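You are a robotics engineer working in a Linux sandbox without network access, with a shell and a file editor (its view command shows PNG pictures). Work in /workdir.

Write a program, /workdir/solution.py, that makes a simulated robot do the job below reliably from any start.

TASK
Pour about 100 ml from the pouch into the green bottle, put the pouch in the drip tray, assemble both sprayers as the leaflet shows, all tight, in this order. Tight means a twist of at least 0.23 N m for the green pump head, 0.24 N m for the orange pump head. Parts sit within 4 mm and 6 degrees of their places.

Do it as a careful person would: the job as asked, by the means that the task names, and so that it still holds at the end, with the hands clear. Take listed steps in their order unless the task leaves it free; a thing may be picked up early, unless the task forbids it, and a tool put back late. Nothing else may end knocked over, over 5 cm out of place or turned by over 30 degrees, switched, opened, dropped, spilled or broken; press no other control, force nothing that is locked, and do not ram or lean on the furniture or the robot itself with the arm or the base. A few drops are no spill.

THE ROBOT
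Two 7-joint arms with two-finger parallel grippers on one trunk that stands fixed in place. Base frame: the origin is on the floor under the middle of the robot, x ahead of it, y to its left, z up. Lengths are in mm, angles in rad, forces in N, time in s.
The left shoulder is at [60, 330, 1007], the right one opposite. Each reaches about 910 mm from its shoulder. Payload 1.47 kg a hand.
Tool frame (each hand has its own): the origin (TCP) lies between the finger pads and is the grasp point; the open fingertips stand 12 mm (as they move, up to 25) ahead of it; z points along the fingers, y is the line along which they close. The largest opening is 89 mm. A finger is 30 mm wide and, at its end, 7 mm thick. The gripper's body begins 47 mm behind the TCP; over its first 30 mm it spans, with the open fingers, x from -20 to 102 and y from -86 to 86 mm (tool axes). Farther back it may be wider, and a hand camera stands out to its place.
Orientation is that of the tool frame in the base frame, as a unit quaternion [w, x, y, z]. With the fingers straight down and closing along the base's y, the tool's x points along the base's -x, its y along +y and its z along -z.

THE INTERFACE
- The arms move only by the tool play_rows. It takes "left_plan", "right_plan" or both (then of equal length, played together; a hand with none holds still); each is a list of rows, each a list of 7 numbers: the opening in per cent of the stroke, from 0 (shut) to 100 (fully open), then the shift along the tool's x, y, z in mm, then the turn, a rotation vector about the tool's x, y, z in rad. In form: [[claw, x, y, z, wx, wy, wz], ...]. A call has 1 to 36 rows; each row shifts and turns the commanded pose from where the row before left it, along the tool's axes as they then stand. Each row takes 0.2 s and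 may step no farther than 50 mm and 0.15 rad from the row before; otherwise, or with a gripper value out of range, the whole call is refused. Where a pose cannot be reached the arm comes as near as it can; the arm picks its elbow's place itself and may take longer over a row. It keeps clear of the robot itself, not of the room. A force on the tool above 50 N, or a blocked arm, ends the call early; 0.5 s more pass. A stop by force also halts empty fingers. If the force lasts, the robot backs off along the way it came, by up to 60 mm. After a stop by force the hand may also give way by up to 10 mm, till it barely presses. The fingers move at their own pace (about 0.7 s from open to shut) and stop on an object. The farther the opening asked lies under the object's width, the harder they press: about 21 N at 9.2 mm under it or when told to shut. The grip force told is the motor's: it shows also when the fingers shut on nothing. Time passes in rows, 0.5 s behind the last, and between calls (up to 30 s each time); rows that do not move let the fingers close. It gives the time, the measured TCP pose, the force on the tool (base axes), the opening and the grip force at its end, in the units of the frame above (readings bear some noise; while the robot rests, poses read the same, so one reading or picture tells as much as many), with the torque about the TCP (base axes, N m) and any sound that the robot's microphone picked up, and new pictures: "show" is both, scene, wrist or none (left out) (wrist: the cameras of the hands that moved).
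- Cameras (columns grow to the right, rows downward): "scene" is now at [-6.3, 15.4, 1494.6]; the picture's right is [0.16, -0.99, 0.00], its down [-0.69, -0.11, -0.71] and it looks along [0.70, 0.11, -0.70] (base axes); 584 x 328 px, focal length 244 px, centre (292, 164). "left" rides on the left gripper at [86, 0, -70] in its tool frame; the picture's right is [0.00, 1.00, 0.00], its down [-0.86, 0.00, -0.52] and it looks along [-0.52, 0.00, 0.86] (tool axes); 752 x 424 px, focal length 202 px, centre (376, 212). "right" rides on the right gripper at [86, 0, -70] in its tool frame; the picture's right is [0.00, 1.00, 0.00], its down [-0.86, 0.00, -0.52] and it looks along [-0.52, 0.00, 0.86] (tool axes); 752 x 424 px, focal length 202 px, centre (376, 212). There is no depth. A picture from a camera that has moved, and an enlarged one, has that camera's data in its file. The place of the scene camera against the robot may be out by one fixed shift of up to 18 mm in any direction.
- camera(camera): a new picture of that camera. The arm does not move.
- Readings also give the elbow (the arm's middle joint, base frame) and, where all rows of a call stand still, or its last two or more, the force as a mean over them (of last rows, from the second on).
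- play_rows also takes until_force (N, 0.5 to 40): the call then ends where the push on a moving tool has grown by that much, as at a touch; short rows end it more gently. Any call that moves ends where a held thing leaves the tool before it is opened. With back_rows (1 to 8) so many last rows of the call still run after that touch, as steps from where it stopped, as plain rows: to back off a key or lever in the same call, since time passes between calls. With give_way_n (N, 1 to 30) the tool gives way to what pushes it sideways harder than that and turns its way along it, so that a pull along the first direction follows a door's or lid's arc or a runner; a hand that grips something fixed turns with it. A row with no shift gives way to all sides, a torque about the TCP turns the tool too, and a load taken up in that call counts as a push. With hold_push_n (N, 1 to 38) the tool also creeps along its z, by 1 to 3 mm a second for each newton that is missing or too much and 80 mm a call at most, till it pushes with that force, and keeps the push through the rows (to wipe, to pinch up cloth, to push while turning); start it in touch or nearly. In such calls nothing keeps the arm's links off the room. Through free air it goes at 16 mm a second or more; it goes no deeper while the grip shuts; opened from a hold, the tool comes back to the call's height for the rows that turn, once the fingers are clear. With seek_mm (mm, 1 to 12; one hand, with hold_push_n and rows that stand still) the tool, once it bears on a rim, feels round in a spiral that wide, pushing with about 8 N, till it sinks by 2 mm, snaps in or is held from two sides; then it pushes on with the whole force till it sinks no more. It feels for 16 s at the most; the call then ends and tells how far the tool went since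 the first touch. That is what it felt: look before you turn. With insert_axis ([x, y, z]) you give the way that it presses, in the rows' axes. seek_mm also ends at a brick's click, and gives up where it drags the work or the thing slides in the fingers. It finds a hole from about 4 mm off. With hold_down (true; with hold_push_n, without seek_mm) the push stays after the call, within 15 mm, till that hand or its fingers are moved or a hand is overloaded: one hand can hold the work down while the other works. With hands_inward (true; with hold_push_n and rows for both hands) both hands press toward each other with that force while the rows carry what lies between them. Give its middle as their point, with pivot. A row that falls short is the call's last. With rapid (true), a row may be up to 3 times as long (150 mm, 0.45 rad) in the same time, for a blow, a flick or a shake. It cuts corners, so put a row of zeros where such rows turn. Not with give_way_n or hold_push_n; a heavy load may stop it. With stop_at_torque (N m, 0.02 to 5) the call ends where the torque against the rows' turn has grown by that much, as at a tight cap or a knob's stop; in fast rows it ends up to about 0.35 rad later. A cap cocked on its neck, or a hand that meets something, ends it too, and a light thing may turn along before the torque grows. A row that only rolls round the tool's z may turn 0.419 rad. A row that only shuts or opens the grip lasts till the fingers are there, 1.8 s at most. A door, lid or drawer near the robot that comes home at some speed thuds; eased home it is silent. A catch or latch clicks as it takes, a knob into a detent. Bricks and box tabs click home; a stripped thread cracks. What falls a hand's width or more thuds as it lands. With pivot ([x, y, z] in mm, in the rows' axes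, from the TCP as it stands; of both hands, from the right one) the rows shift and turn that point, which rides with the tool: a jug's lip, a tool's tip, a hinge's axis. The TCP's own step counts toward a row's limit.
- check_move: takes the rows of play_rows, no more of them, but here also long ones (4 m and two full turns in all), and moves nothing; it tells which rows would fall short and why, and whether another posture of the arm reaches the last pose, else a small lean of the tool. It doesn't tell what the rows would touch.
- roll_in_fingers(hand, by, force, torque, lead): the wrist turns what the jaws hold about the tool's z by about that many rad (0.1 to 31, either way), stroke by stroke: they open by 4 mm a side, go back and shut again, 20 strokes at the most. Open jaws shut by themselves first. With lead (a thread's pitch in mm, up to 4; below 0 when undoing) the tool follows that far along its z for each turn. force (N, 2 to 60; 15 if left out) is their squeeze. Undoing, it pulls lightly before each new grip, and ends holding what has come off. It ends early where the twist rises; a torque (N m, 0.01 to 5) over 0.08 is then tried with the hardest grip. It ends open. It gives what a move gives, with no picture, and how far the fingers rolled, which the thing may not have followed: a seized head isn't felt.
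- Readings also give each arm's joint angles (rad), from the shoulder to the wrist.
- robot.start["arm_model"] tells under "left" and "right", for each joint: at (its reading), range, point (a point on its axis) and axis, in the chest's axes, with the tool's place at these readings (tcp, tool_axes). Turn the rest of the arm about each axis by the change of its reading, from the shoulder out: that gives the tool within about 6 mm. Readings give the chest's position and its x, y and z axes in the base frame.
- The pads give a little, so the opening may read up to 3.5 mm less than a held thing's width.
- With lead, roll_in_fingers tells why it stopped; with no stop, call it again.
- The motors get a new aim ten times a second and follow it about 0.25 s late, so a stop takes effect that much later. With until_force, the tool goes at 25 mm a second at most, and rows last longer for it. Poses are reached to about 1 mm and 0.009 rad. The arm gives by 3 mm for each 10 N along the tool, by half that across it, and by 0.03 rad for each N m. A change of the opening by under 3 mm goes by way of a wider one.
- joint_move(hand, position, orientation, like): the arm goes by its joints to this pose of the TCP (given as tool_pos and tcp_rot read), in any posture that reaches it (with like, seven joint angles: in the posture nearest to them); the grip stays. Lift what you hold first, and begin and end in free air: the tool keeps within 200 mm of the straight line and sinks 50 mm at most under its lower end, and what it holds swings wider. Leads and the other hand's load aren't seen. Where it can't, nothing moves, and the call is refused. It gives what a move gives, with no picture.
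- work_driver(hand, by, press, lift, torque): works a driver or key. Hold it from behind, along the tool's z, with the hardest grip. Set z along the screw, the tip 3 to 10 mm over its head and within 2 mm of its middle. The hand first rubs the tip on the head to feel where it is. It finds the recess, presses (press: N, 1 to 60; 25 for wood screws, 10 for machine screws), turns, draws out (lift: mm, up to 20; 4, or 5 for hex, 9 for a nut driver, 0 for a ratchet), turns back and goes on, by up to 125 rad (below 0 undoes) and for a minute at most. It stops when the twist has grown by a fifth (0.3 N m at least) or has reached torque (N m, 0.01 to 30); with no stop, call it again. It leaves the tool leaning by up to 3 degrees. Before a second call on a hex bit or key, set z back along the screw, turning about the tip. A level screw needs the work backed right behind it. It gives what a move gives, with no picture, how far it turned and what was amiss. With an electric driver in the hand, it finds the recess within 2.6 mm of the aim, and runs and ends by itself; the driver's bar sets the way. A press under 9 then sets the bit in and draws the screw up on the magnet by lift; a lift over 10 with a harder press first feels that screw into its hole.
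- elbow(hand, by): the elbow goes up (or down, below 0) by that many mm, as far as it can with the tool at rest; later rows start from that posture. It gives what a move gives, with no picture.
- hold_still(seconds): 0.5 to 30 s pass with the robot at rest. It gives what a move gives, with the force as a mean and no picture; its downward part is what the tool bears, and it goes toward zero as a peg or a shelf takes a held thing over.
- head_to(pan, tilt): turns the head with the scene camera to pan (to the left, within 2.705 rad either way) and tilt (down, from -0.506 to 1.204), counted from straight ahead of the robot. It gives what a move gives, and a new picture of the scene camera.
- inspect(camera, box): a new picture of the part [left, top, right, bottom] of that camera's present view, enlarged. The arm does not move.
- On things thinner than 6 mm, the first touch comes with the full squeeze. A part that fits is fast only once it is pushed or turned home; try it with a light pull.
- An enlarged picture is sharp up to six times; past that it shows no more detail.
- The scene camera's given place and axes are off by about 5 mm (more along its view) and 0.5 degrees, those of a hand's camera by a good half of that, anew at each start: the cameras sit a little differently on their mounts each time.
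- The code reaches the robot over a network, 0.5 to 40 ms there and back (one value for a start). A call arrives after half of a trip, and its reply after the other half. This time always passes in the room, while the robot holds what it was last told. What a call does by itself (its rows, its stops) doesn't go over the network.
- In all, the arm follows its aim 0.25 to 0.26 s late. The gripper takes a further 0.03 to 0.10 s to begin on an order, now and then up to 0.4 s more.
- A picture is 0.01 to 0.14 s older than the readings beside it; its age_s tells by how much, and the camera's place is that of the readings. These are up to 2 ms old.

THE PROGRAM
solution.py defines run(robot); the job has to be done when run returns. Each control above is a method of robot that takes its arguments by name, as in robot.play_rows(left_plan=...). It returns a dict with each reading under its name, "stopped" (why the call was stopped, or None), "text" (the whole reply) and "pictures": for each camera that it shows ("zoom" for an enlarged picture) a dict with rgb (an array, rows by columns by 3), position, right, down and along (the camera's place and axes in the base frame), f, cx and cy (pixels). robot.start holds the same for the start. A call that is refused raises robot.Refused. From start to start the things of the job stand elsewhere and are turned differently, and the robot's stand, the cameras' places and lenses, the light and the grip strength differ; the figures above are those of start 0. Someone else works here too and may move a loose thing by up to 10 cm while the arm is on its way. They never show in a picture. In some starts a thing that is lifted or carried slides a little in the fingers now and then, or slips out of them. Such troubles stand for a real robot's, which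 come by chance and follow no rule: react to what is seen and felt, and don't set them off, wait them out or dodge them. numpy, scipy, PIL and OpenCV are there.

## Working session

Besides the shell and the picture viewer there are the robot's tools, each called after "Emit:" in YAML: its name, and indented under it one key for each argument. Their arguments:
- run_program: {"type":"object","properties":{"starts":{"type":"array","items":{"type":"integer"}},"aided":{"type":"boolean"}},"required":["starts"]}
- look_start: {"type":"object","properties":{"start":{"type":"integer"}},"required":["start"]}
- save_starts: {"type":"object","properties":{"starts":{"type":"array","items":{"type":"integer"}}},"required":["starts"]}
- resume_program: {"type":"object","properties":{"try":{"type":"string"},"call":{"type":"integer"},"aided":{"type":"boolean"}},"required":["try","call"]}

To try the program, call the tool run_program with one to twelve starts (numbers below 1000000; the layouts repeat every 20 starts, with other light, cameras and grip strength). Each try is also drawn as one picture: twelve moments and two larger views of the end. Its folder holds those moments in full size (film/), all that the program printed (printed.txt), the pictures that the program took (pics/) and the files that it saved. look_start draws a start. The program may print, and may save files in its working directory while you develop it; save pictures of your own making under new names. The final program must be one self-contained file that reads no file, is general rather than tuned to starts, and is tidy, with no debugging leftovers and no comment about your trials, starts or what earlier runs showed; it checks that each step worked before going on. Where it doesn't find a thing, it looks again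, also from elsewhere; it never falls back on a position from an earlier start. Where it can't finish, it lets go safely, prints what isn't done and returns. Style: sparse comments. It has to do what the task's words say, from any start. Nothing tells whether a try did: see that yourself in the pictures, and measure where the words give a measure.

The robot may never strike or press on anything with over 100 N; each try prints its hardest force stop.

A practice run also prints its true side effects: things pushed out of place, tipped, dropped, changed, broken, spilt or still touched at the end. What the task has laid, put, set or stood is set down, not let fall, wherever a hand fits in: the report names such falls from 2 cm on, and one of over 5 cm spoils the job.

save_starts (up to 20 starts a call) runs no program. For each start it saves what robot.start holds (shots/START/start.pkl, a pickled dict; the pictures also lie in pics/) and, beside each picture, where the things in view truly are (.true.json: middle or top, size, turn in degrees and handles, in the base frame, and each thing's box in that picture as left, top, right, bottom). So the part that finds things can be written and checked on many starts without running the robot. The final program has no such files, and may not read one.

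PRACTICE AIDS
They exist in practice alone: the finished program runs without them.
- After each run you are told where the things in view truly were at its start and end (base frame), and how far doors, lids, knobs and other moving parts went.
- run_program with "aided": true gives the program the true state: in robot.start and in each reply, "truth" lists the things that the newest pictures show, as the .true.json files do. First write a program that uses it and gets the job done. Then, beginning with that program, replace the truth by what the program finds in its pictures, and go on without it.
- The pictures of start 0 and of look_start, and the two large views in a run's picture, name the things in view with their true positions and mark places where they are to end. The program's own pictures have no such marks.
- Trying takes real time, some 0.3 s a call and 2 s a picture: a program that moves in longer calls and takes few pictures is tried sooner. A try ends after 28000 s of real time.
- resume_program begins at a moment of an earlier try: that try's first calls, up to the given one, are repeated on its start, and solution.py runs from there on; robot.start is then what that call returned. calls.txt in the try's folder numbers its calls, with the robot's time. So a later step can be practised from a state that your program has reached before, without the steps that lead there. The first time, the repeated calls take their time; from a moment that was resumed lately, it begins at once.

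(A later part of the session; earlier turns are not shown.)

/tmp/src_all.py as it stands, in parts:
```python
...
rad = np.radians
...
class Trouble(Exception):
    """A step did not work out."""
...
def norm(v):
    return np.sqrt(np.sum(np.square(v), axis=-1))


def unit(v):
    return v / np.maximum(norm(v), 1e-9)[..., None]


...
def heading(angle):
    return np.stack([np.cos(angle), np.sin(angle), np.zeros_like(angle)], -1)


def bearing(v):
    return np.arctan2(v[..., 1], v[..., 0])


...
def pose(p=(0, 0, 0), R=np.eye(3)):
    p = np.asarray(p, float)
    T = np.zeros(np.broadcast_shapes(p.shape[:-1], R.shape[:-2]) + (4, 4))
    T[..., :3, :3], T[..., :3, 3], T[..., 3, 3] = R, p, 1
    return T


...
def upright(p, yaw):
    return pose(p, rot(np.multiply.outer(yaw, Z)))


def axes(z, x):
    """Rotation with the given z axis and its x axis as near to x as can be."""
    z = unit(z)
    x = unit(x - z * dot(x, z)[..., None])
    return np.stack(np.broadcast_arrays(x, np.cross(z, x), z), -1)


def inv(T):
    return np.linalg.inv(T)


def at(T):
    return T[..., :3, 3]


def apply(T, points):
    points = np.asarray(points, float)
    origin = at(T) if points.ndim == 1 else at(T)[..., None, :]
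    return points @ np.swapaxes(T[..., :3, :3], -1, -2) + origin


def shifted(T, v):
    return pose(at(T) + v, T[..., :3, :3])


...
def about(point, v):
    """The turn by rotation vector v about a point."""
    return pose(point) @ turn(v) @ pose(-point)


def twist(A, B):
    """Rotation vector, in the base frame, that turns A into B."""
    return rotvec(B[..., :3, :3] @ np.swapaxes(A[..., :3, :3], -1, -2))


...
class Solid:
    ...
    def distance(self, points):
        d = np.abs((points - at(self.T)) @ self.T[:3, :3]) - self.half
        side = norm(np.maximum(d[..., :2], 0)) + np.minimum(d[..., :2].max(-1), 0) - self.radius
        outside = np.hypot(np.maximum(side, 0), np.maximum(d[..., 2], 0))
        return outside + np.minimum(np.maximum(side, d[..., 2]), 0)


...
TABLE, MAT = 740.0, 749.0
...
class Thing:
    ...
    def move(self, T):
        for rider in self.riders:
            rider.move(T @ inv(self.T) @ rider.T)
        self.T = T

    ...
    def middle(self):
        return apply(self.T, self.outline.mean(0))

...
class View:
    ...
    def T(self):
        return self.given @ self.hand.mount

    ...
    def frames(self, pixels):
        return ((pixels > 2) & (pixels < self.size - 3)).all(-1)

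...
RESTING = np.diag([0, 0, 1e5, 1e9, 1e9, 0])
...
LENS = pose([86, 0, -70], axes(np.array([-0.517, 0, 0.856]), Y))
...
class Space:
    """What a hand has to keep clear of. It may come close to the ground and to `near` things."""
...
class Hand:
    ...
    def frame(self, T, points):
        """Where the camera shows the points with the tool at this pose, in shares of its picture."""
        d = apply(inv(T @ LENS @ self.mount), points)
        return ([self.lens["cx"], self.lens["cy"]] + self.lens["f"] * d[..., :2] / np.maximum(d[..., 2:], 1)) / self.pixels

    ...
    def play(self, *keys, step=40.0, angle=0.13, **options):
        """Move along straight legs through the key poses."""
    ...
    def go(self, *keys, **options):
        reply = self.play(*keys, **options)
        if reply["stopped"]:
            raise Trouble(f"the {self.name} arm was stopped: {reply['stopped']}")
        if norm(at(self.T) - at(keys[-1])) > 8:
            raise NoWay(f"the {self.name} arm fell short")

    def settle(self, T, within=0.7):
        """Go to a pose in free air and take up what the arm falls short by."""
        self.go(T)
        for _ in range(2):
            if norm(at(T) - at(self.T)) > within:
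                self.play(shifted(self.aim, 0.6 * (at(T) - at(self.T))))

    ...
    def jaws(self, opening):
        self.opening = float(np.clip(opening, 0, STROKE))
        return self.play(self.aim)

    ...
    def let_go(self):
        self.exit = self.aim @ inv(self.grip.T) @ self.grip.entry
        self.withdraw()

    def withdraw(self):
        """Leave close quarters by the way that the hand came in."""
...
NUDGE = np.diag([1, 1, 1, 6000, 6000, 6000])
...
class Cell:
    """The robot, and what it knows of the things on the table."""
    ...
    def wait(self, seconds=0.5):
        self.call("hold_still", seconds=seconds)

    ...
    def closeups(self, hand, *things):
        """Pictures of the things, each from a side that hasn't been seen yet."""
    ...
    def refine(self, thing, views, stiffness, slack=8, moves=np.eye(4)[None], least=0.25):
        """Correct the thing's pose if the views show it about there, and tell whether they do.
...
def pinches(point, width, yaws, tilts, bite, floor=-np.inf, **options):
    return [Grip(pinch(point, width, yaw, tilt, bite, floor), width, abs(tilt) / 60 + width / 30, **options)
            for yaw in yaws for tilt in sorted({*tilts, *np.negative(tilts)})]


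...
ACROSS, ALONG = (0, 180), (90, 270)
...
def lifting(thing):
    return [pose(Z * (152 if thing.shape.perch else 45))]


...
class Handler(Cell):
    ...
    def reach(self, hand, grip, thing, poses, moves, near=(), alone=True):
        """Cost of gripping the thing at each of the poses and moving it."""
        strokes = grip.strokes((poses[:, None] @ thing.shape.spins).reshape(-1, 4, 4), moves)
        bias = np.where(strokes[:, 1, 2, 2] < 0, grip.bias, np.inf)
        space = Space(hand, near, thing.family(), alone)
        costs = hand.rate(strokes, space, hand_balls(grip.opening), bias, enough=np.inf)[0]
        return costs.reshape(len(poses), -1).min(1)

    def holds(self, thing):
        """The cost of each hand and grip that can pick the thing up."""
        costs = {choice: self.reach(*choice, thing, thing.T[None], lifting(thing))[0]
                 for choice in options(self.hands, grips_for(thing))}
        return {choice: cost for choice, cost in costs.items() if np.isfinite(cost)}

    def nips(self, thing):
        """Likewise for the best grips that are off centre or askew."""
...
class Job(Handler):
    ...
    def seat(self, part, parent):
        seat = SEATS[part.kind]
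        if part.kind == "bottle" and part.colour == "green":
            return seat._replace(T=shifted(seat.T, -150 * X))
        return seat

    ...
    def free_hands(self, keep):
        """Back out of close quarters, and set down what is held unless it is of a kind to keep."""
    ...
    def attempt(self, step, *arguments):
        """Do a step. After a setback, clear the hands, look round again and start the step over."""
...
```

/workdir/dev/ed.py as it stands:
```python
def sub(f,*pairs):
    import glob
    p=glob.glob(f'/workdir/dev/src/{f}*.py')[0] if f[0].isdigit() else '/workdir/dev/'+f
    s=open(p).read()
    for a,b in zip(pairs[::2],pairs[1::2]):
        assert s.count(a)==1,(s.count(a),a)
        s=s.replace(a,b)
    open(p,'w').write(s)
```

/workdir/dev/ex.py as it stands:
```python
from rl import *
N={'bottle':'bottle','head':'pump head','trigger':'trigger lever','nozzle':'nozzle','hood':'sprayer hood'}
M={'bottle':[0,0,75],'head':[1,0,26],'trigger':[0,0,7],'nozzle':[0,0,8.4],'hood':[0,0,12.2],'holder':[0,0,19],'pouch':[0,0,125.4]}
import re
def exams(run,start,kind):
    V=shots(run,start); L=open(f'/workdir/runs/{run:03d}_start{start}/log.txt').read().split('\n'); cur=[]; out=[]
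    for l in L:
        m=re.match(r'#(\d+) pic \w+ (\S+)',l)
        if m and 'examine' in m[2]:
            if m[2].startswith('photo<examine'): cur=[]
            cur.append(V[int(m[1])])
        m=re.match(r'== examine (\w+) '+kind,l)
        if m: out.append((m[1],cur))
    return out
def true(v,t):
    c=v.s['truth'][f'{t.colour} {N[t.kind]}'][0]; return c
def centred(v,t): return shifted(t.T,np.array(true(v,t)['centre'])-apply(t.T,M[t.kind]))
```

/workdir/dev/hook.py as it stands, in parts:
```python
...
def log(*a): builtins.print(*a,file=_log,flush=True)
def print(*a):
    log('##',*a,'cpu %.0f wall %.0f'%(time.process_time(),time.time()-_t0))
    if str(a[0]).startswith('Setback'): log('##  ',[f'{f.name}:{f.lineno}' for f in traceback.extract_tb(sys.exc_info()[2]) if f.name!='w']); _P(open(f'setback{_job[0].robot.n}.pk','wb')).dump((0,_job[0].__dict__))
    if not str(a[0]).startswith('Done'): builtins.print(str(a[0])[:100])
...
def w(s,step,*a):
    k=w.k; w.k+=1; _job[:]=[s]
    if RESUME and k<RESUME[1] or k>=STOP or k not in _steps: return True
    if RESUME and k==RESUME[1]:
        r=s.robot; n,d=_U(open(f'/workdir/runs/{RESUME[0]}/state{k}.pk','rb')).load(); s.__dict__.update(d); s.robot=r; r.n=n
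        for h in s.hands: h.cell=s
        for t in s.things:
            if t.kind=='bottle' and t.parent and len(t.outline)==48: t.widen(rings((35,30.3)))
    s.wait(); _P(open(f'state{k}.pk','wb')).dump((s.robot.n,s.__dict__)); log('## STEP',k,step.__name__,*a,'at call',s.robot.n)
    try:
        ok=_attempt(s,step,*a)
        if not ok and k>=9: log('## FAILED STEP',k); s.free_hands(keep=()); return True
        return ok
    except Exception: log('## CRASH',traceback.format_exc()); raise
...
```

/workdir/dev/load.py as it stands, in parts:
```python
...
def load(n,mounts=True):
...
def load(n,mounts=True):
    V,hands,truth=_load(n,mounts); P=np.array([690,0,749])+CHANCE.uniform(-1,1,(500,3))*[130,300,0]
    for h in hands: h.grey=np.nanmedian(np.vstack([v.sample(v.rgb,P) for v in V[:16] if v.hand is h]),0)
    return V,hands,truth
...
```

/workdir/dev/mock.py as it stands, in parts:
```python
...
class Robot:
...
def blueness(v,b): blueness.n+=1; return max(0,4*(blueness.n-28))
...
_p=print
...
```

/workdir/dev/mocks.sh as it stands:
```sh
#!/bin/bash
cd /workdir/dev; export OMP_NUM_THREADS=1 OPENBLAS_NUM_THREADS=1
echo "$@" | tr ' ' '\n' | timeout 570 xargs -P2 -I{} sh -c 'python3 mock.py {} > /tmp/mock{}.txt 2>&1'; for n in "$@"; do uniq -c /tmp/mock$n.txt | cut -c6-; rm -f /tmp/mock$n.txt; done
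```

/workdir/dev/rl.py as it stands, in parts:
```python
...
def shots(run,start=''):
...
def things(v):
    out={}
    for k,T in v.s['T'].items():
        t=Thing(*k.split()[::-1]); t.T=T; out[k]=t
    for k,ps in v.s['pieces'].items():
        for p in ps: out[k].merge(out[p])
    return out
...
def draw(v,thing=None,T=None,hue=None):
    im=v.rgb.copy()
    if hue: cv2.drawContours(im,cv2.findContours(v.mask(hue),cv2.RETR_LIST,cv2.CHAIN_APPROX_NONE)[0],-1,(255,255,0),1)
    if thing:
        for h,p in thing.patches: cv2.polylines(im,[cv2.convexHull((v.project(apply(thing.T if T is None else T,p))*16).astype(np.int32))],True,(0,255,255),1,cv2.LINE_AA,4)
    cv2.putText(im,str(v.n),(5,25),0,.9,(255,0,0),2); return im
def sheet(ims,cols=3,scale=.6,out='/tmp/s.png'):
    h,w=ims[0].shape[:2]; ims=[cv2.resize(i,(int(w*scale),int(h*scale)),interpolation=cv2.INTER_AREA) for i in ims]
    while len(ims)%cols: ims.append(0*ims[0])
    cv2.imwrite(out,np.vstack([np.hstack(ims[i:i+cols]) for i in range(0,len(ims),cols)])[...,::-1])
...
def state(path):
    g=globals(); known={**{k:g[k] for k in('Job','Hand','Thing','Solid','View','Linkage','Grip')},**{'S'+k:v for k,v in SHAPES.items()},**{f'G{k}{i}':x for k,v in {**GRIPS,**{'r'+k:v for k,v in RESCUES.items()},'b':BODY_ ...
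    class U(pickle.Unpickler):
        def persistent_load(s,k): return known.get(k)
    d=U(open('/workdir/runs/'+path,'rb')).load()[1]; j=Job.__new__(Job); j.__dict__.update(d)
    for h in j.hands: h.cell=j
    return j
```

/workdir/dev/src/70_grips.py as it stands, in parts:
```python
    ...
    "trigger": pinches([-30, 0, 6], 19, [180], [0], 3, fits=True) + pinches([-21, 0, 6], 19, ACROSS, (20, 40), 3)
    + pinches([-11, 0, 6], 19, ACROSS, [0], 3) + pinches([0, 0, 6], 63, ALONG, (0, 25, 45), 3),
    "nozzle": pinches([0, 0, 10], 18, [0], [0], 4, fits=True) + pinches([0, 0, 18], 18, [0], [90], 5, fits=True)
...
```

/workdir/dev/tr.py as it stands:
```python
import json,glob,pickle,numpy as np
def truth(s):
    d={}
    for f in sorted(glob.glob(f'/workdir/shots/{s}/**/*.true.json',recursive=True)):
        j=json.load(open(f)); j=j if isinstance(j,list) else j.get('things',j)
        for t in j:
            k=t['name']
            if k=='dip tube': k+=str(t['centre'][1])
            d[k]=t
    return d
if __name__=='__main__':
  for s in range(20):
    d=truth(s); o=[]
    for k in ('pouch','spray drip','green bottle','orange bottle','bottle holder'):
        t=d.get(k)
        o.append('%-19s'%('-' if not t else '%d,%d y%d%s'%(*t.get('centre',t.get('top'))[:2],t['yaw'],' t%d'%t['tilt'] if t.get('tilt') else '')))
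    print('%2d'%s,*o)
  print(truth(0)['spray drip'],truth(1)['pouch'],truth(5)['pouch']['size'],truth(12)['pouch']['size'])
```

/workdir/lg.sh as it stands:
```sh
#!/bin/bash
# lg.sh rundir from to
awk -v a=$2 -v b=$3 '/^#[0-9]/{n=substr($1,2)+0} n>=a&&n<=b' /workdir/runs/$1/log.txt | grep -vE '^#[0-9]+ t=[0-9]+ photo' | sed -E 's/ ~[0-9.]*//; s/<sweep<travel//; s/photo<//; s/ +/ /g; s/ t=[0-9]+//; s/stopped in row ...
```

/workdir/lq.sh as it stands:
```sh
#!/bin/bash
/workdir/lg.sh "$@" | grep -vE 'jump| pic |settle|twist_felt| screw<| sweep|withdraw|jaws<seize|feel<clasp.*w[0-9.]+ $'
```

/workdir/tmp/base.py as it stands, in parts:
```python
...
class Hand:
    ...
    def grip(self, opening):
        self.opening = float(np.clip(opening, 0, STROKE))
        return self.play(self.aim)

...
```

```bash
cd /workdir/dev; cat > /tmp/e1.py <<'E'
from ed import sub
sub('50','''    def settle(self, T, within=0.7):
        """Go to a pose in free air and take up what the arm falls short by."""
        self.go(T)
        for _ in range(2):
            if norm(at(T) - at(self.T)) > within:
                self.play(shifted(self.aim, 0.6 * (at(T) - at(self.T))))
''','''    def settle(self, T):
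        """Go to a pose in free air and take up what the arm falls short by."""
        self.go(T, step=15)
        if norm(at(T) - at(self.T)) > 1.3:
            self.cell.wait()
            self.aim = shifted(T, 0.8 * (at(self.T) - at(T)))
            self.go(T)
''','''        return bool(self.play(shifted(self.aim, shift), step=step, until_force=force)["stopped"])
''','''        start = self.aim
        met = self.play(shifted(start, shift), step=step, until_force=force)["stopped"]
        self.aim = shifted(start, unit(shift) * (unit(shift) @ (at(self.aim) - at(start))))
        return bool(met)
''','''    def let_go(self):
        self.exit =''','''    def let_go(self):
        self.jaws(self.grip.opening)
        if norm(at(self.T) - at(self.aim)) > 2:  # the arm has given way
            self.aim = self.T
        self.exit =''','''        if norm(at(self.T) - at(keys[-1])) > 8:
''','''        if norm(at(self.T) - at(keys[-1])) > 8:
            self.aim = self.T
''')
sub('80','''# A part goes along `way` to `T`, both in its parent's frame. It starts `standoff` mm before,
# meets the `rim` so many mm before if it is off by more than `play`, and `stops` this near if not.
Seat = collections.namedtuple("Seat", "T way standoff rim play stops")
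SEATS = {
    "bottle": Seat(pose([75, 0, 8]), -Z, 50, 30, 1.8, 6),
    "tube": Seat(pose([0, 0, 9]), -Z, 162, 147, 7.0, 12),
    "head": Seat(pose([0, 0, 140.3]), -Z, 42, 13, 1.5, 4),
    "trigger": Seat(pose([24, 0, 21.5], axes(X, -Z)), -X, 65, 18, 1.5, 3),
    "nozzle": Seat(pose([34.3, 0, 43.5], axes(X, -Z)), -X, 55, 8, 2.0, 6),
    "hood": Seat(pose([-9, 0, 33]), -Z, 50, 21, 2.0, 5),
}
FEELERS = np.vstack([0 * X, heading(rad([0, 180, 120, 300, 60, 240])), 2 * heading(rad(np.arange(20, 380, 40)))])
''','''# A part goes along `way` to `T`, both in its parent's frame. It starts `standoff` mm before, meets the
# `rim` so many mm before if it is off, and `stops` this near if not. `mesh` spaces the tries along its x and y.
Seat = collections.namedtuple("Seat", "T way standoff rim stops mesh")
SEATS = {
    "bottle": Seat(pose([75, 0, 8]), -Z, 50, 30, 6, (1.3, 0.9, 0)),
    "tube": Seat(pose([0, 0, 9]), -Z, 162, 147, 12, (5, 3, 0)),
    "head": Seat(pose([0, 0, 140.3]), -Z, 42, 13, 4, (0.9, 0.9, 0)),
    "trigger": Seat(pose([24, 0, 23.3], axes(X, -Z)), -X, 65, 18, 4, (1.0, 0.45, 0)),
    "nozzle": Seat(pose([34.3, 0, 44.4], axes(X, -Z)), -X, 55, 8, 12, (1.0, 0.45, 0)),
    "hood": Seat(pose([-9, 0, 33.5]), -Z, 50, 21, 5, (0.4, 0.7, 0)),
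}
SPIRAL = np.sqrt(np.arange(24))[:, None] * heading(2.4 * np.arange(24))
''','''        target, self.sounds = goal @ inv(hand.hold), ""
        for offset in seat.play * FEELERS @ goal[:3, :3].T:''','''        target, steady, self.sounds = goal @ inv(hand.hold), hand.other.T, ""
        for offset in seat.mesh * SPIRAL @ goal[:3, :3].T:''',
'''hand.settle(shifted(aim, -(seat.rim + 6) * way), 0.5)''','''hand.settle(shifted(aim, -(seat.rim + 6) * way))''',
'''            hand.go(shifted(hand.aim, -4 * way))
''','''            hand.go(shifted(hand.aim, -4 * way))
            if norm(at(hand.other.T) - at(steady)) > 0.8:  # a stop leaves it where it was pushed to
                hand.other.aim = hand.other.T
                hand.other.go(steady)
''','''        """Push till the part snaps in. If that isn't heard, try it with a light pull."""
        for _ in range(7):
            if "snap" in self.sounds or -hand.force @ way > 14:
                break
            hand.play(shifted(hand.aim, 2 * way))
        if "snap" not in self.sounds:
            hand.play(shifted(goal, -5 * way) @ inv(hand.hold))
            self.wait(6)
            if hand.force @ way < (2.5 if hand.other.grip else 0.4):
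                raise Trouble(f"the {hand.load} has not snapped in")
        hand.play(shifted(hand.aim, way * ((at(goal @ inv(hand.hold)) - at(hand.aim)) @ way)))
''','''        """Push till the part snaps in. If that isn't heard, try it with a pull."""
        home = shifted(hand.aim, way * ((at(goal @ inv(hand.hold)) - at(hand.aim)) @ way))
        for _ in range(10):
            if "snap" in self.sounds or -hand.force @ way > 18:
                break
            hand.play(shifted(hand.aim, 2 * way))
        self.wait()
        if "snap" not in self.sounds:
            pull, least = (8, 8) if hand.other.grip else (5, 0.4)
            hand.play(shifted(home, -pull * way), step=4)
            self.wait(6)
            if "snap" not in self.sounds and hand.force @ way < least:
                raise Trouble(f"the {hand.load} has not snapped in")
        hand.play(home)
''','''        hand.let_go()
        hand.other.withdraw()
''','''        hand.let_go()
        if hand.other.grip:
            hand.other.let_go()
''','''            raise Trouble("the holder does not stand where it should")
''','''            raise Trouble("the holder does not stand where it should")
        holder.T = upright([*at(holder.T)[:2], MAT], bearing(holder.T[:3, 0]))
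        self.refine(holder, holder.views, RESTING)
''')
sub('60','''NUDGE = np.diag([1, 1, 1, 6000, 6000, 6000])
''','''NUDGE = np.diag([1, 1, 1, 6000, 6000, 6000])
SLIDING = np.diag([1, 1, 1e5, 1e9, 1e9, 1e9])
''','''        thing.views, turns = [], about(at(thing.T), np.outer(rad(np.arange(0, 360, 20)), Z))
''','''        thing.views, before = [], thing.T
        turns = about(at(before), np.outer(rad(np.arange(0, 360, 20)), Z))
''','''RESTING, 12, turns, least):
                return
''','''RESTING, 12, turns, least):
                if norm(twist(before, thing.T)) < 0.08:  # fingers set a bearing more exactly than pictures tell it
                    thing.move(pose(at(thing.T), before[:3, :3]))
                    self.refine(thing, thing.views, SLIDING, 4)
                return
''','''        for _ in range(6):
            space = Space(hand)''','''        if things[0] is hand.other.load and things[0].kind == "trigger":  # its height shows only from the side
            bias -= 8 * np.abs(sides @ hand.other.T[:3, 1])
        for _ in range(6):
            space = Space(hand)''','''        free = (spot for spot in places if all(s.distance(spot) > 6 for s in screens))
''','''        places.sort(key=lambda spot: spot[0] > PICTURED)
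        free = (spot for spot in places if all(s.distance(spot) > 6 for s in screens))
''','''            if quality > best:
''','''            quality -= 0.15 * (spot[0] > PICTURED)
            if quality > best:
''','''FOUND = 0.4
''','''FOUND = 0.4
PICTURED = 880  # beyond this x, what looks like a part may be its picture on the leaflet
''','''self.closeups(hand.other, thing)), 3):''','''self.closeups(hand.other, thing)), 5):''')
sub('70','''            if not (views and self.refine(other, views, RESTING + NUDGE, least=0.35)):''','''            stiffness = SLIDING if other.kind == "head" else RESTING + NUDGE
            if not (views and self.refine(other, views, stiffness, least=0.35)):''')
sub('35','''    if not view.frames(pixels).all() or norm(sight) > 400 or thing.kind == "bottle" and unit(sight)[2] > 0.75:
        return False''','''    edge_on = {"bottle": unit(sight)[2] > 0.75, "holder": unit(sight)[2] < 0.35}.get(thing.kind)
    if edge_on or not view.frames(pixels).all() or norm(sight) > 400:
        return False''')
E
PYTHONPATH=. python3 /tmp/e1.py; cat ../py; cat ../rl.py | head -70; grep -h '"centre"' -r /dev/null; python3 - <<'E'
import json,glob
mx={}
for f in glob.glob('/workdir/shots/*/pics/*.true.json')+glob.glob('/workdir/shots/*/*.true.json'):
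    d=json.load(open(f)); d=d if isinstance(d,list) else d.get('things',d)
    for t in d:
        c=t.get('centre',t.get('top'))
        if c: mx.setdefault(t['name'],[]).append(c[0])
for k,v in mx.items(): print(k,min(v),max(v))
E
```

```text
#!/bin/bash
cd /workdir/dev; (echo "from rl import *"; cat) > /workdir/dev/_tmp$$.py; python3 _tmp$$.py "$@"; rm _tmp$$.py
pouch 568.0 730.0
green bottle 533.0 799.0
spray drip 769.0 850.0
bottle holder 653.0 814.0
dip tube 709.0 760.0
orange bottle 519.0 796.0
green pump head 504.0 697.0
green trigger lever 500.0 813.0
green nozzle 488.0 746.0
green sprayer hood 514.0 690.0
orange pump head 530.0 695.0
orange trigger lever 492.0 807.0
orange nozzle 485.0 751.0
orange sprayer hood 499.0 805.0cat: ../rl.py: No such file or directory
```

```bash
cd /workdir/dev; python3 - <<'E'
from ed import sub
sub('60','''                if norm(twist(before, thing.T)) < 0.08:  # fingers set a bearing more exactly than pictures tell it
                    thing.move(pose(at(thing.T), before[:3, :3]))
''','''                if thing.kind == "head" and norm(twist(before, thing.T)) < 0.08:
                    thing.move(pose(at(thing.T), before[:3, :3]))  # the fingers have set its bearing more exactly
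''')
E
cat rl.py | head -60; ls ../runs/050_start15/*.pk; grep -n 'Setback' ../runs/050_start15/log.txt ../runs/050_start10/log.txt | cut -c1-160
```

```text
import pickle,glob,sys,time,os
src=''.join(open(f).read() for f in sorted(glob.glob('/workdir/dev/src/*.py')))
open('/tmp/src_all.py','w').write(src)
exec(compile(src,'/tmp/src_all.py','exec'))
np.set_printoptions(precision=2,suppress=True,linewidth=200)
class H: pass
def shots(run,start=''):
    d=glob.glob(f'/workdir/runs/{run:03d}_start{start if start!="" else "*"}')[0]; f=open(d+'/shots.pk','rb'); S=[]
    try:
        while 1: S.append(pickle.load(f))
    except EOFError: pass
    files=sorted(glob.glob(d+'/pics/*_zoom.png'),key=lambda p:int(os.path.basename(p).split('_')[0]))
    V={}
    for s,p in zip(S,files):
        v=View.__new__(View); v.rgb=cv2.imread(p)[...,::-1].copy(); v.given,v.f,v.centre=s['given'],s['f'],s['centre']; v.size=np.array(v.rgb.shape[1::-1])
        v.hand=H(); v.hand.name,v.hand.mount,v.hand.grey=s['hand'],s['mount'],s['grey']; v.screens=[Solid(*x) for x in s['screens']]; v.found={}; v.s=s; v.n=s['n']; v.file=p; V[s['n']]=v
    for v in V.values():
        if v.hand.grey is None: v.hand=next((w.hand for w in V.values() if w.hand.name==v.hand.name and w.hand.grey is not None),v.hand)
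    return V
def things(v):
    out={}
    for k,T in v.s['T'].items():
        t=Thing(*k.split()[::-1]); t.T=T; out[k]=t
    for k,ps in v.s['pieces'].items():
        for p in ps: out[k].merge(out[p])
    return out
def scr(W,*but): return solids_of(t for k,t in W.items() if k not in('mat','tray',*but,*[str(p) for b in but for p in W[b].pieces]))
def draw(v,thing=None,T=None,hue=None):
    im=v.rgb.copy()
    if hue: cv2.drawContours(im,cv2.findContours(v.mask(hue),cv2.RETR_LIST,cv2.CHAIN_APPROX_NONE)[0],-1,(255,255,0),1)
    if thing:
        for h,p in thing.patches: cv2.polylines(im,[cv2.convexHull((v.project(apply(thing.T if T is None else T,p))*16).astype(np.int32))],True,(0,255,255),1,cv2.LINE_AA,4)
    cv2.putText(im,str(v.n),(5,25),0,.9,(255,0,0),2); return im
def sheet(ims,cols=3,scale=.6,out='/tmp/s.png'):
    h,w=ims[0].shape[:2]; ims=[cv2.resize(i,(int(w*scale),int(h*scale)),interpolation=cv2.INTER_AREA) for i in ims]
    while len(ims)%cols: ims.append(0*ims[0])
    cv2.imwrite(out,np.vstack([np.hstack(ims[i:i+cols]) for i in range(0,len(ims),cols)])[...,::-1])
def crop(v,t,r=18,S=180):
    m=v.project(t.middle()); k=S/2/(r*v.f/((t.middle()-at(v.T))@v.T[:3,2])); M=np.array([[k,0,S/2-k*m[0]],[0,k,S/2-k*m[1]]])
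    im=cv2.warpAffine(v.rgb,M,(S,S),flags=cv2.INTER_CUBIC); im=np.clip(im*1.5,0,255).astype(np.uint8)
    ms=cv2.warpAffine(v.mask(t.colour),M,(S,S),flags=cv2.INTER_NEAREST); cv2.drawContours(im,cv2.findContours(ms,1,1)[0],-1,(255,255,0),1)
    cv2.polylines(im,[cv2.convexHull((((v.project(apply(t.T,t.outline))-m)*k+S/2)*16).astype(np.int32))],True,(0,255,255),1,cv2.LINE_AA,4); return im
def state(path):
    g=globals(); known={**{k:g[k] for k in('Job','Hand','Thing','Solid','View','Linkage','Grip')},**{'S'+k:v for k,v in SHAPES.items()},**{f'G{k}{i}':x for k,v in {**GRIPS,**{'r'+k:v for k,v in RESCUES.items()},'b':BODY_GRIPS,'h':HEAD_GRIPS}.items() for i,x in enumerate(v)}}
    class U(pickle.Unpickler):
        def persistent_load(s,k): return known.get(k)
    d=U(open('/workdir/runs/'+path,'rb')).load()[1]; j=Job.__new__(Job); j.__dict__.update(d)
    for h in j.hands: h.cell=j
    return j
../runs/050_start15/setback161.pk
../runs/050_start15/setback235.pk
../runs/050_start15/setback311.pk
../runs/050_start15/shots.pk
../runs/050_start15/state2.pk
../runs/050_start15/log.txt:230:## Setback: the green head slipped out of the fingers. cpu 55 wall 432
../runs/050_start15/log.txt:345:## Setback: the holder has been moved. cpu 67 wall 593
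../runs/050_start15/log.txt:461:## Setback: no hand can bring the green trigger to its place. cpu 81 wall 760
../runs/050_start10/log.txt:191:## Setback: the green head slipped out of the fingers. cpu 26 wall 374
../runs/050_start10/log.txt:793:## Setback: the orange trigger is not to be seen in the fingers. cpu 60 wall 1607
../runs/050_start10/log.txt:828:## Setback: the orange trigger is not to be seen in the fingers. cpu 62 wall 1693
../runs/050_start10/log.txt:871:## Setback: the orange trigger is not to be seen in the fingers. cpu 64 wall 1803
../runs/050_start10/log.txt:1053:## Setback: the orange head is not where it was. cpu 72 wall 2217
../runs/050_start10/log.txt:1084:## Setback: the orange head is not where it was. cpu 74 wall 2305
../runs/050_start10/log.txt:1121:## Setback: the orange head is not where it was. cpu 75 wall 2424
../runs/050_start10/log.txt:1174:## Setback: the orange head is not where it was. cpu 77 wall 2611
../runs/050_start10/log.txt:1208:## Setback: the orange head is not where it was. cpu 79 wall 2715
../runs/050_start10/log.txt:1246:## Setback: the orange head is not where it was. cpu 80 wall 2847
```

```bash
cd /workdir; ./lq.sh 050_start15 225 312 150 | grep -v '== survey\|  rec' | tail -22; ./py <<'E'
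j=state('050_start15/setback311.pk'); t=j.parts['trigger','green']
print(t.T, apply(inv(j.mat.T)@t.T,t.outline)[:,0].round(1))
print(j.holds(t), j.nips(t))
for o in j.things:
    if o.T is not None and norm(at(o.T)-at(t.T))<200: print(o,at(o.T))
for ti in (0,15,25,35,45,55):
  for y in (-9,0,9):
    r=[min(j.reach(h,g,t,t.T[None],lifting(t))[0] for h in j.hands) for g in pinches([0,y,6],63,ALONG,[ti],3)]
    print(ti,y,np.round(r,1))
E
```

```text
 rec green tube [ 760. -243. 770.] lean 0 q 0.72 lead 0.72
 rec green tube [ 759. -295. 770.] lean 0 q 0.85 lead 0.85
 rec orange tube [ 760. -243. 770.] lean 0 q 0.72 lead 0.72
 rec green bottle [696. 183. 749.] lean 0 q 0.87 lead 0.78
 rec green bottle [696. 183. 749.] lean 0 q 0.87 lead 0.74
 rec orange bottle [ 671. -328. 749.] lean 0 q 0.62 lead 0.59
 rec green head [ 654. -225. 749.] lean 0 q 0.78 lead 0.39
 rec orange head [ 588. -385. 749.] lean 0 q 0.77 lead 0.41
 rec green hood [555. 116. 740.] lean 0 q 0.35 lead 0.04
 rec green hood [660. 493. 745.] lean 15 q 0.65 lead 0.04
 rec orange hood [ 594. -241. 749.] lean 0 q 0.55 lead 0.06
 rec orange hood [ 662. -409. 749.] lean 16 q 0.68 lead 0.22
 rec green trigger [559. 115. 740.] lean 0 q 0.51 lead 0.07
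 rec orange trigger [ 591. -241. 749.] lean 0 q 0.84 lead 0.12
 rec green nozzle [654. 332. 749.] lean 0 q 0.89 lead 0.09
 rec orange nozzle [955. -25. 757.] lean 50 q 0.32 lead 0.01
 rec orange nozzle [ 833. -247. 758.] lean 90 q 0.68 lead 0.00
 rec green trigger [559. 114. 740.] lean 0 q 0.56 lead 0.08
== study green trigger err [ 1. 1. -0. -1.6 0. ] tilt 0
## Setback: no hand can bring the green trigger to its place. cpu 81 wall 760
## ['attempt:2113', 'site_holder:1889', 'put_aside:1700', 'bring:1696', 'take:1693']
## Not done: set out the holder, fit the green sprayer's bottle, fit the orange sprayer's bottle, fit the green sprayer's tube, fit the orange sprayer
[[  0.25  -0.97   0.   559.  ]
 [  0.97   0.25  -0.   114.02]
 [  0.     0.     1.   740.  ]
 [  0.     0.     0.     1.  ]] [-197.1 -197.1 -192.  -192.  -178.7 -178.7 -173.6 -173.6 -183.7 -180.6 -178.4 -178.9 -171.1 -168.1 -165.8 -166.3]
{} {}
mat [739.  33. 740.]
holder [717.87  76.01 749.  ]
green bottle [696.16 183.05 749.  ]
green trigger [559.   114.02 740.  ]
0 -9 [inf inf]
0 0 [inf inf]
0 9 [inf inf]
15 -9 [inf inf inf inf]
15 0 [2.8 inf inf 2.5]
15 9 [2.8 3.9 3.  2.5]
25 -9 [inf inf inf inf]
25 0 [inf inf inf inf]
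25 9 [2.9 4.3 inf 2.9]
35 -9 [inf inf inf inf]
35 0 [inf inf inf inf]
35 9 [3.  inf inf 3.4]
45 -9 [inf inf inf inf]
45 0 [inf inf inf inf]
45 9 [3.3 inf inf 3.6]
55 -9 [inf inf inf inf]
55 0 [inf inf inf inf]
55 9 [3.5 inf inf 4.2]
```

```bash
cd /workdir/dev; python3 - <<'E'
from ed import sub
sub('70','pinches([0, 0, 6], 63, ALONG, (0, 25, 45), 3)','pinches([0, 0, 6], 63, ALONG, (0, 15, 30, 45), 3)')
sub('hook.py',"        if not ok and k>=9: log('## FAILED STEP',k); s.free_hands(keep=()); return True\n","")
E
cat t_ex.py t_ex2.py; (./mocks.sh 15 6) 2>&1 | tail -20
```

```text
from ex import *
import itertools
def cases(runs):
    for run in runs:
      for d in sorted(glob.glob(f'/workdir/runs/{run:03d}_start*')):
        s=int(d.split('start')[1])
        V=shots(run,s); L=open(d+'/log.txt').read().split('\n'); cur=[]
        for l in L:
            if 'FAILED' in l: break
            m=re.match(r'#(\d+) pic \w+ (\S+)',l)
            if m and 'examine' in m[2]:
                if m[2].startswith('photo<examine'): cur=[]
                cur.append(V[int(m[1])])
            m=re.match(r'== examine (\w+ \w+|pouch) err',l)
            if m: yield (run,s),m[1],cur
if __name__=='__main__':
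    C=list(cases(map(int,sys.argv[1:])))
    for _,n,vs in C:
        for v in vs:
            for h,_ in things(v)[n].patches: v.blobs(h)
            v.rgb=None
    pickle.dump(C,open('/tmp/ex.pk','wb')); print(len(C))
from ex import *
C=pickle.load(open('/tmp/ex.pk','rb'))
class FC(Cell):
    def __init__(s): pass
    def photo(s,*a): return s.vs[0]
    def closeups(s,*a): yield from s.vs[1:]
R={}
for id,n,vs in C:
    W=things(vs[0]); t=W[n]; c=FC(); c.vs=vs; c.things=list(W.values()); c.mat,c.tray,c.pouch=W['mat'],W['tray'],W['pouch']
    h=H(); h.T=vs[0].given@inv(LENS); h.load=t; h.other=None; h.width={'bottle':34,'pouch':40}.get(t.kind,18); T0=t.T
    tr=vs[-1].s['truth']['pouch' if t.kind=='pouch' else f'{t.colour} {N[t.kind]}'][0]
    try: c.examine(h)
    except Trouble: print('unseen',id,n); continue
    f=lambda T:np.r_[(apply(T,M[t.kind])-tr['centre'])@T0[:3,:3],np.degrees(lean(T))-tr.get('tilt',0)]
    R.setdefault(t.kind,[]).append(np.r_[f(T0),f(t.T)])
    if np.abs(f(t.T)).max()>(2.5 if t.kind!='pouch' else 5): print(id,n,f(T0),f(t.T))
for k,a in R.items():
    a=np.array(a); print(k,len(a),'prior',np.median(a[:,:4],0),np.median(np.abs(a[:,:4]),0)*1.48,'fit',np.median(a[:,4:],0),np.median(np.abs(a[:,4:]),0)*1.48)
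 1 == 15: calls 861 t 1534 pics 223 uns 0 cpu 31 pouch>[850 300] green trigger>[590 269] holder>[575   0]
 2 Setback: no hand can get hold of the green nozzle.
 1 == 6: calls 1027 t 1875 pics 258 uns 0 cpu 62 orange trigger>[ 575 -244] pouch>[589 -42] pouch>[789 215] green hood>[635 297] holder>[605  20] green trigger>[ 575 -342] green nozzle>[ 553 -136]
```

```bash
cd /workdir; grep -h '== examine pouch' runs/047_start{3,16,0,1}/log.txt 2>/dev/null | cut -c1-220; cat dev/ex.py
```

```text
== examine pouch err [ 3.4 -4.2 -0.9 -1.1  7.4] tilt 0 age 0 green bottle err [-0.4 -1.4 -0.   0.   0. ] tilt 0 age 0 in hand [-0.1  4.1  9.7] [ 0.5 -7.5  1.4]
== examine pouch err [ 0.5  3.1 -6.1 -0.9 -3.9] tilt 67 age 0 green bottle err [-0.  -1.6 -0.   0.   0. ] tilt 0 age 0 in hand [ 2.8  1.1 10.7] [ 0.6 -4.3  0.3]
== examine pouch err [ 0.7 -1.4  0.2  1.4  0.3] tilt 4 age 0 in hand [-1.7 -0.9  1.5] [-1.1 -0.2 -0. ]
== examine pouch err [-0.5 -6.4 -0.6  2.4  4.8] tilt 1 age 0 in hand [5.4 0.3 1.7] [-0.  -5.8 -0.8]
== examine pouch err [-1.7 -0.8  1.1  1.6  0.5] tilt 1 age 0 green bottle err [ 1.1  0.  -0.   0.   0. ] tilt 0 age 0 in hand [-0.2 -2.1  2.9] [ 0.3 -1.3 -1.4]
== examine pouch err [-2.2  0.1  0.1  2.3 -0.3] tilt 61 age 0 green bottle err [ 0.3 -0.  -0.   0.   0. ] tilt 0 age 0 in hand [ 0.4 -1.7  2.2] [-0.2 -0.8  0. ]
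== examine pouch err [ 0.1 -0.6  0.8  2.  -0.9] tilt 1 age 0 in hand [-0.  -0.5  2.8] [-0.9 -0.8 -0.4]
== examine pouch err [-0.  -0.5  1.2  1.3  0.1] tilt 1 age 0 green bottle err [ 0.1 -0.4 -0.   0.   0. ] tilt 0 age 0 in hand [-0.3 -1.6  1.9] [-1.6 -0.3  0.6]
== examine pouch err [-0.3 -0.7  0.5  2.7 -0.4] tilt 59 age 0 green bottle err [-0.2  0.2 -0.   0.   0. ] tilt 0 age 0 in hand [ 1.3 -0.9  0.7] [-1.8 -1.8  1.3]
== examine pouch err [1.6 0.8 0.9 0.2 0. ] tilt 2 age 0 in hand [1.5 1.  0.4] [-0.8 -3.6  1.6]
from rl import *
N={'bottle':'bottle','head':'pump head','trigger':'trigger lever','nozzle':'nozzle','hood':'sprayer hood'}
M={'bottle':[0,0,75],'head':[1,0,26],'trigger':[0,0,7],'nozzle':[0,0,8.4],'hood':[0,0,12.2],'holder':[0,0,19],'pouch':[0,0,125.4]}
import re
def exams(run,start,kind):
    V=shots(run,start); L=open(f'/workdir/runs/{run:03d}_start{start}/log.txt').read().split('\n'); cur=[]; out=[]
    for l in L:
        m=re.match(r'#(\d+) pic \w+ (\S+)',l)
        if m and 'examine' in m[2]:
            if m[2].startswith('photo<examine'): cur=[]
            cur.append(V[int(m[1])])
        m=re.match(r'== examine (\w+) '+kind,l)
        if m: out.append((m[1],cur))
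    return out
def true(v,t):
    c=v.s['truth'][f'{t.colour} {N[t.kind]}'][0]; return c
def centred(v,t): return shifted(t.T,np.array(true(v,t)['centre'])-apply(t.T,M[t.kind]))
```

```bash
cd /workdir; ls /tmp/ex.pk; (cd dev; time python3 t_ex2.py 2>&1 | grep pouch); ./py <<'E'
from t_ex import *
C=[c for c in pickle.load(open('/tmp/ex.pk','rb')) if c[1]=='pouch' and c[0]==(47,3)]
V=shots(47,3); ims=[]
for id,n,vs in C[:2]:
    for v in vs[:3]:
        v=V[v.n]; t=things(v)['pouch']; ims.append(draw(v,t,hue='purple'))
sheet(ims,3,.62)
E
```

```text
/tmp/ex.pk
(47, 16) pouch [-3.5  -0.47  0.39 -0.96] [-6.67  0.54 -0.51  4.87]
(47, 3) pouch [-0.68  0.46  0.84  0.14] [ 4.3   3.4  -0.88  7.41]
(47, 3) pouch [ 3.96  3.03 -0.69 -7.06] [  5.3    2.38 -11.25  -5.72]
pouch 27 prior [ 0.54  0.06  0.74 -0.94] [2.38 0.69 1.16 1.47] fit [0.61 0.14 0.86 0.01] [1.3  0.88 1.34 0.8 ]
real	0m4.602s
user	0m4.718s
sys	0m0.076s
```

View /tmp/s.png

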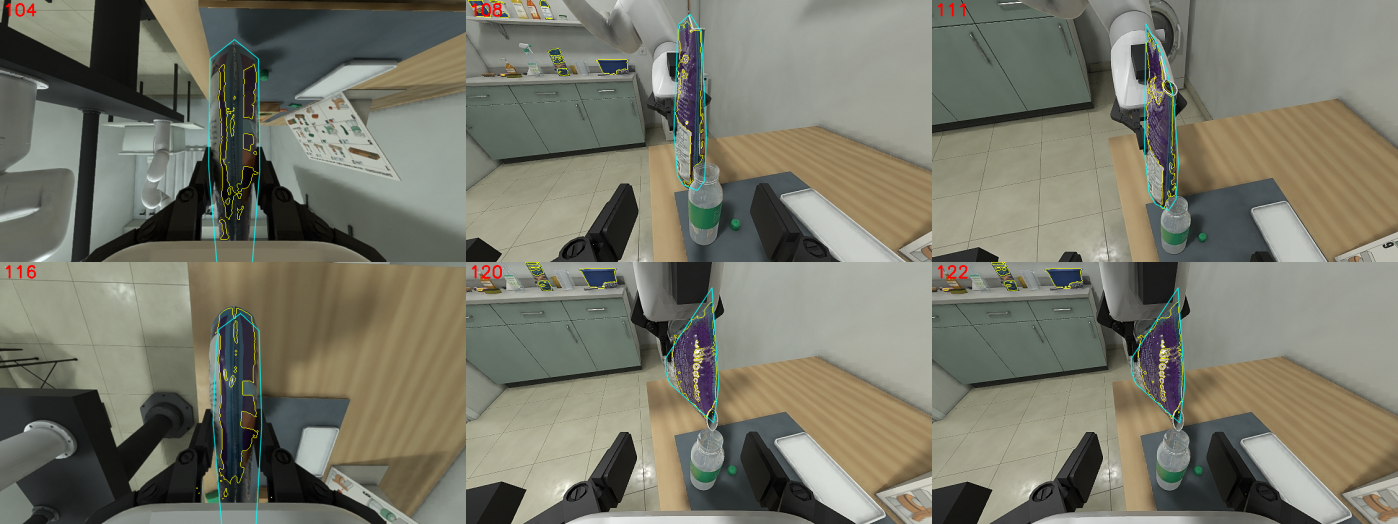

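```bash
cd /workdir/dev; python3 - <<'E'
from ed import sub
sub('60','''        if things[0] is hand.other.load and things[0].kind == "trigger":  # its height shows only from the side
''','''        if things[0] is hand.other.load and things[0].kind in ("pouch", "trigger"):  # a swing shows from the side
''')
E
cat mock.py
```

```text
import pickle,glob,time,sys,traceback,inspect as _i
sys.path.insert(0,'/workdir/dev')
from tr import truth
src=''.join(open(f).read() for f in sorted(glob.glob('/workdir/dev/src/*.py')))
import os; src=src.replace('self.setbacks in range(6)','self.setbacks in range(%s)'%os.environ.get('TRIES',6)); open('/tmp/src_all.py','w').write(src)
exec(compile(src,'/tmp/src_all.py','exec'))
np.set_printoptions(precision=1,suppress=True,linewidth=200)
NAMES={'bottle':'bottle','head':'pump head','trigger':'trigger lever','nozzle':'nozzle','hood':'sprayer hood'}
MID={'bottle':[0,0,75],'head':[1,0,26],'trigger':[0,0,7],'nozzle':[0,0,8.4],'hood':[0,0,12.2],'holder':[0,0,19],'pouch':[0,0,125.4],'tube':[0,0,78],'tray':[0,0,4]}
VERB='-v' in sys.argv
class Robot:
    class Refused(Exception): pass
    def __init__(s,n):
        s.start=pickle.load(open(f'/workdir/shots/{n%20}/start.pkl','rb')); s.n=n; s.calls=0; s.t=0; s.pics=0
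        s.link={k:Linkage(s.start['arm_model'][k],s.start['chest position']) for k in('left','right')}
        s.q={k:np.array(s.start[k+'_joint angles'])*s.link[k].signs for k in s.link}; s.w={k:88.9 for k in s.link}; s.T={k:s.link[k].tool(s.q[k]) for k in s.link}
        s.start.update(s.reply())
    def reply(s):
        r=dict(text='',stopped=None); s.calls+=1
        for k in s.link:
            T=s.link[k].tool(s.q[k])
            r.update({k+'_tool_pos':at(T),k+'_tcp_rot':np.roll(Rotation.from_matrix(T[:3,:3]).as_quat(),1),k+'_joint angles':s.q[k]*s.link[k].signs,k+'_width':s.w[k],k+'_torque':np.zeros(3),k+'_force':np.zeros(3)})
        return r
    def hold_still(s,seconds): s.t+=seconds; return s.reply()
    def joint_move(s,hand,position,orientation,like):
        s.q[hand]=np.array(like)*s.link[hand].signs; s.T[hand]=s.link[hand].tool(s.q[hand]); s.t+=3; return s.reply()
    def play_rows(s,left_plan=None,right_plan=None,**o):
        k='left' if left_plan else 'right'; rows=np.array(left_plan or right_plan); P=[s.T[k]]
        assert norm(rows[:,1:4]).max()<=50 and norm(rows[:,4:]).max()<=.15
        for r in rows: P.append(P[-1]@pose(r[1:4],rot(r[4:])))
        J,ok=s.link[k].track(s.q[k][None],np.array(P)[None]); s.q[k]=J[0,-1]; s.T[k]=P[-1]; s.t+=.5+.2*len(rows)
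        s.uns=getattr(s,'uns',0)+(not ok[0])
        if not ok[0] and (VERB or _i.stack()[4].function!='sweep'): print('   UNSOUND',k,[f.function for f in _i.stack()[3:7]],J[0,-1].round(2).tolist())
        h=s.job.hands[k=='right']; s.w[k]=max(rows[-1,0]*.889,h.grip.width if h.grip else 0)
        return s.reply()
def survey(self):
    self.robot.job=self; self.park()
    if self.mat.T is not None: return
    self.tour(0); self.unseen=[]
    n=self.robot.n; d=truth(n%20); R=np.random.default_rng(n)
    tubes=[t for k,t in d.items() if k.startswith('dip tube')]
    if len(tubes)<2: tubes=[dict(centre=[710,y,848],yaw=-90) for y in(-244,-296)]
    for c,t in zip(COLOURS,tubes): self.parts['tube',c].T=pose(np.array(t['centre'])-78*Z)
    a,b=(at(self.parts['tube',c].T) for c in COLOURS); self.stand.T=upright([*((a+b)/2)[:2],MAT],bearing(b-a)); self.mat.T=pose([690,self.stand.T[1,3]+300,TABLE])
    t=d.get('spray drip',dict(top=[800,300],yaw=-90)); self.tray.T=upright([*t['top'][:2],MAT],rad(t['yaw']))
    todo=[]
    for th in self.things:
        if th.T is not None: continue
        t=d.get({'holder':'bottle holder','pouch':'pouch'}.get(th.kind) or th.colour+' '+NAMES[th.kind])
        if t is None or (n>=20 and th.kind not in('holder','pouch') and R.random()<.3): todo.append((th,t)); continue
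        tl=t.get('tilt',0); tl=tl if tl>60 else 0; O=upright(0*Z,rad(t['yaw']))@turn(rad(tl)*X)
        th.T=th.resting(O,np.array(t['centre']),MAT); th.T[:2,3]=(t['centre']-apply(O,MID[th.kind]))[:2]
    for th,t in todo:
        while 1:
            p=np.array([R.uniform(530,800),R.uniform(-400,400),760]) if t is None else np.r_[t['centre'][:2]+R.uniform(-70,70,2),760]
            if p[0]>490 and min(s.distance(p) for s in self.screens()+self.tray.solids())>38: break
        th.T=th.resting(upright(0*Z,R.uniform(0,7)),p,MAT)
Cell.survey=survey
def photo(self,hand,points=None,box=None): self.wait(); self.robot.pics+=1
Cell.photo=photo
def recognise(thing,*a):
    T=thing.T
    if len(thing.shape.spins)>1 and abs(T[2,2])<.7: T=pose(at(T),axes(T[:3,2],Z))
    return T,1,1
def align(thing,poses,*a,**k): return poses,np.ones(len(poses))
def is_gone(*a): return False
def feel(self,shift,force,step=3):
    who=sys._getframe(1).f_code.co_name; cut={'clasp':0,'set_down':12,'insert':6}[who]
    self.play(shifted(self.aim,shift-unit(shift)*cut),step=step); self.cell.sounds='snap'*(who=='insert' and self.load.kind in('trigger','hood','nozzle'))
    if who=='set_down': self.cell.robot.moved.append(f'{self.load}>{at(self.load.T)[:2].round().astype(int)}')
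    if VERB: print('   ',who,self.name,self.load or sys._getframe(1).f_locals['thing'],at(self.T),'tilt',np.degrees(np.arccos(-self.T[2,2])).round(),self.grip.width)
    return cut>0
Hand.feel=feel
Job.twist_felt=lambda s,h:.6
Job.weigh=lambda s,h,t:170 if s.parts['bottle','green'].wet else 270
def blueness(v,b): blueness.n+=1; return max(0,4*(blueness.n-28))
filling=blueness
_ro=Hand.route
def route(s,g,m,sc,low):
    r=_ro(s,g,m,sc,low)
    if r and s.load and not low: s.cell.robot.moved.append(f'HIGH:{s.load.kind}')
    return r
Hand.route=route
_p=print
def print(*a):
    if VERB or not str(a[0]).startswith(('Done','Poured')): _p(*[str(x)[:130 if VERB else 70] for x in a])
    if VERB and str(a[0]).startswith('Setback'): _p([f'{f.name}:{f.lineno}' for f in traceback.extract_tb(sys.exc_info()[2])])
_tr=Job.trickle
def trickle(s,*a): s.full_weight=0; _tr(s,*a); s.full_weight=270
Job.trickle=trickle
if __name__=='__main__':
  for n in [int(a) for a in sys.argv[1:] if a.isdigit()]:
    t0=time.process_time(); r=Robot(n); r.moved=[]; blueness.n=0; run(r); _p(f'== {n}: calls {r.calls} t {r.t:.0f} pics {r.pics} uns {r.uns} cpu {time.process_time()-t0:.0f}',*r.moved,flush=True)
def upto(n,k=1):
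    "run until the k-th setback; give the frames' locals"
    global print
    class Stop(BaseException): pass
    out={}; cnt=[0]
    def print(*a):
        if str(a[0]).startswith('Setback'):
            cnt[0]+=1; _p(a[0],[f'{f.name}:{f.lineno}' for f in traceback.extract_tb(sys.exc_info()[2])])
            if cnt[0]==k:
                for f,_ in traceback.walk_tb(sys.exc_info()[2]): out[f.f_code.co_name]=type('L',(),dict(f.f_locals))
                raise Stop
    r=Robot(n); r.moved=[]; blueness.n=0
    try: run(r)
    except Stop: pass
    print=_p
    return r.job,out
```

```bash
cd /workdir/dev; cat > t_pv.py <<'E'
import mock,sys
from mock import *
out=[]
def photo(self,hand,points=None,box=None):
    self.wait()
    if sys._getframe(1).f_code.co_name=='closeups' and hand.other.load is self.pouch:
        s=at(hand.T@LENS)-self.pouch.middle(); out.append('%.2f/%d/%d'%(unit(s)@hand.other.T[:3,1],norm(s),(np.abs(hand.frame(hand.T,points)-.5).max()>.47)))
Cell.photo=photo
for n in map(int,sys.argv[1:]):
    j=Job(Robot(n)); j.robot.moved=[]; blueness.n=0; out.clear()
    j.attempt(j.pour); j.attempt(j.stow); mock._p(n,*out,flush=True)
E
export OMP_NUM_THREADS=1 OPENBLAS_NUM_THREADS=1; (python3 t_pv.py 0 1 2 3 4 5 6 7 8 9 > /tmp/a.txt &  python3 t_pv.py 10 11 12 13 14 15 16 17 18 19 > /tmp/b.txt; wait); cat /tmp/a.txt /tmp/b.txt
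```

```text
0 -0.78/262/0 -0.78/262/0 -0.72/260/0 -0.81/250/0 -0.79/263/0 -0.52/249/0
1 -0.79/257/0 -0.79/257/0 -0.77/266/0 -0.92/254/0 -0.79/263/0 -0.52/249/0
2 -0.80/262/0 -0.78/262/0 -0.72/260/0 -0.81/250/0 -0.79/263/0 -0.50/249/0
3 -0.53/270/0 0.14/276/0 -0.51/263/0 -0.51/263/0 -0.79/263/0 -0.55/340/0
4 0.84/251/0 0.52/250/0 -0.78/263/0 -0.33/264/0 -0.90/250/0 -0.21/275/0 -0.72/260/0 -0.81/250/0 -0.79/263/0 -0.52/249/0
5 -0.90/251/0 -0.21/262/0 0.78/253/0 0.40/273/0 0.90/253/0 0.43/266/0 0.79/263/0 0.52/249/0
6 0.74/262/0 0.27/262/0 -0.62/359/0 0.14/276/0 -0.64/348/0 0.14/344/0 -0.79/263/0 -0.50/249/0
7 -0.78/262/0 -0.78/262/0 -0.72/260/0 -0.81/250/0 -0.82/341/0 -0.56/340/0
8 -0.84/260/0 0.32/362/0 -0.86/240/0 0.37/266/0 -0.79/263/0 -0.52/249/0
9 -0.78/262/0 -0.78/262/0 -0.72/260/0 -0.81/250/0 -0.79/263/0 -0.52/249/0
10 0.79/263/0 0.27/262/0 -0.78/262/0 -0.78/262/0 -0.81/250/0 -0.81/250/0 -0.79/263/0 -0.52/249/0
11 0.88/250/0 0.76/263/0 -0.79/263/0 -0.79/263/0 -0.62/359/0 0.14/276/0 -0.72/260/0 0.14/344/0 -0.79/263/0 -0.52/249/0
12 -0.79/267/0 0.49/360/0 -0.68/255/0 0.53/264/0 -0.78/263/0 -0.42/262/0
13 -0.90/251/0 0.14/262/0 -0.67/270/0 0.27/369/0 -0.90/236/0 0.37/266/0 -0.50/438/0 0.08/290/0
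14 -0.57/320/0 0.26/470/0 0.61/266/0 -0.51/249/0 0.56/438/0 -0.18/342/0
15 -0.80/262/0 -0.78/262/0 -0.72/260/0 -0.81/250/0 -0.79/263/0 -0.79/263/0
16 0.28/472/0 0.85/238/1 0.75/253/0 0.75/253/0 0.11/472/0 -0.21/438/0
17 0.67/358/0 -0.34/274/0 0.86/240/0 -0.37/266/0 0.88/250/0 0.86/251/0 -0.79/263/0 -0.52/249/0
18 0.74/262/0 0.57/274/0 -0.86/253/0 -0.77/264/0 -0.81/265/0 -0.47/257/0 -0.77/262/0 -0.36/262/0
19 0.67/358/0 -0.32/362/0 0.76/251/0 -0.31/274/0 0.79/263/0 0.46/262/0
```

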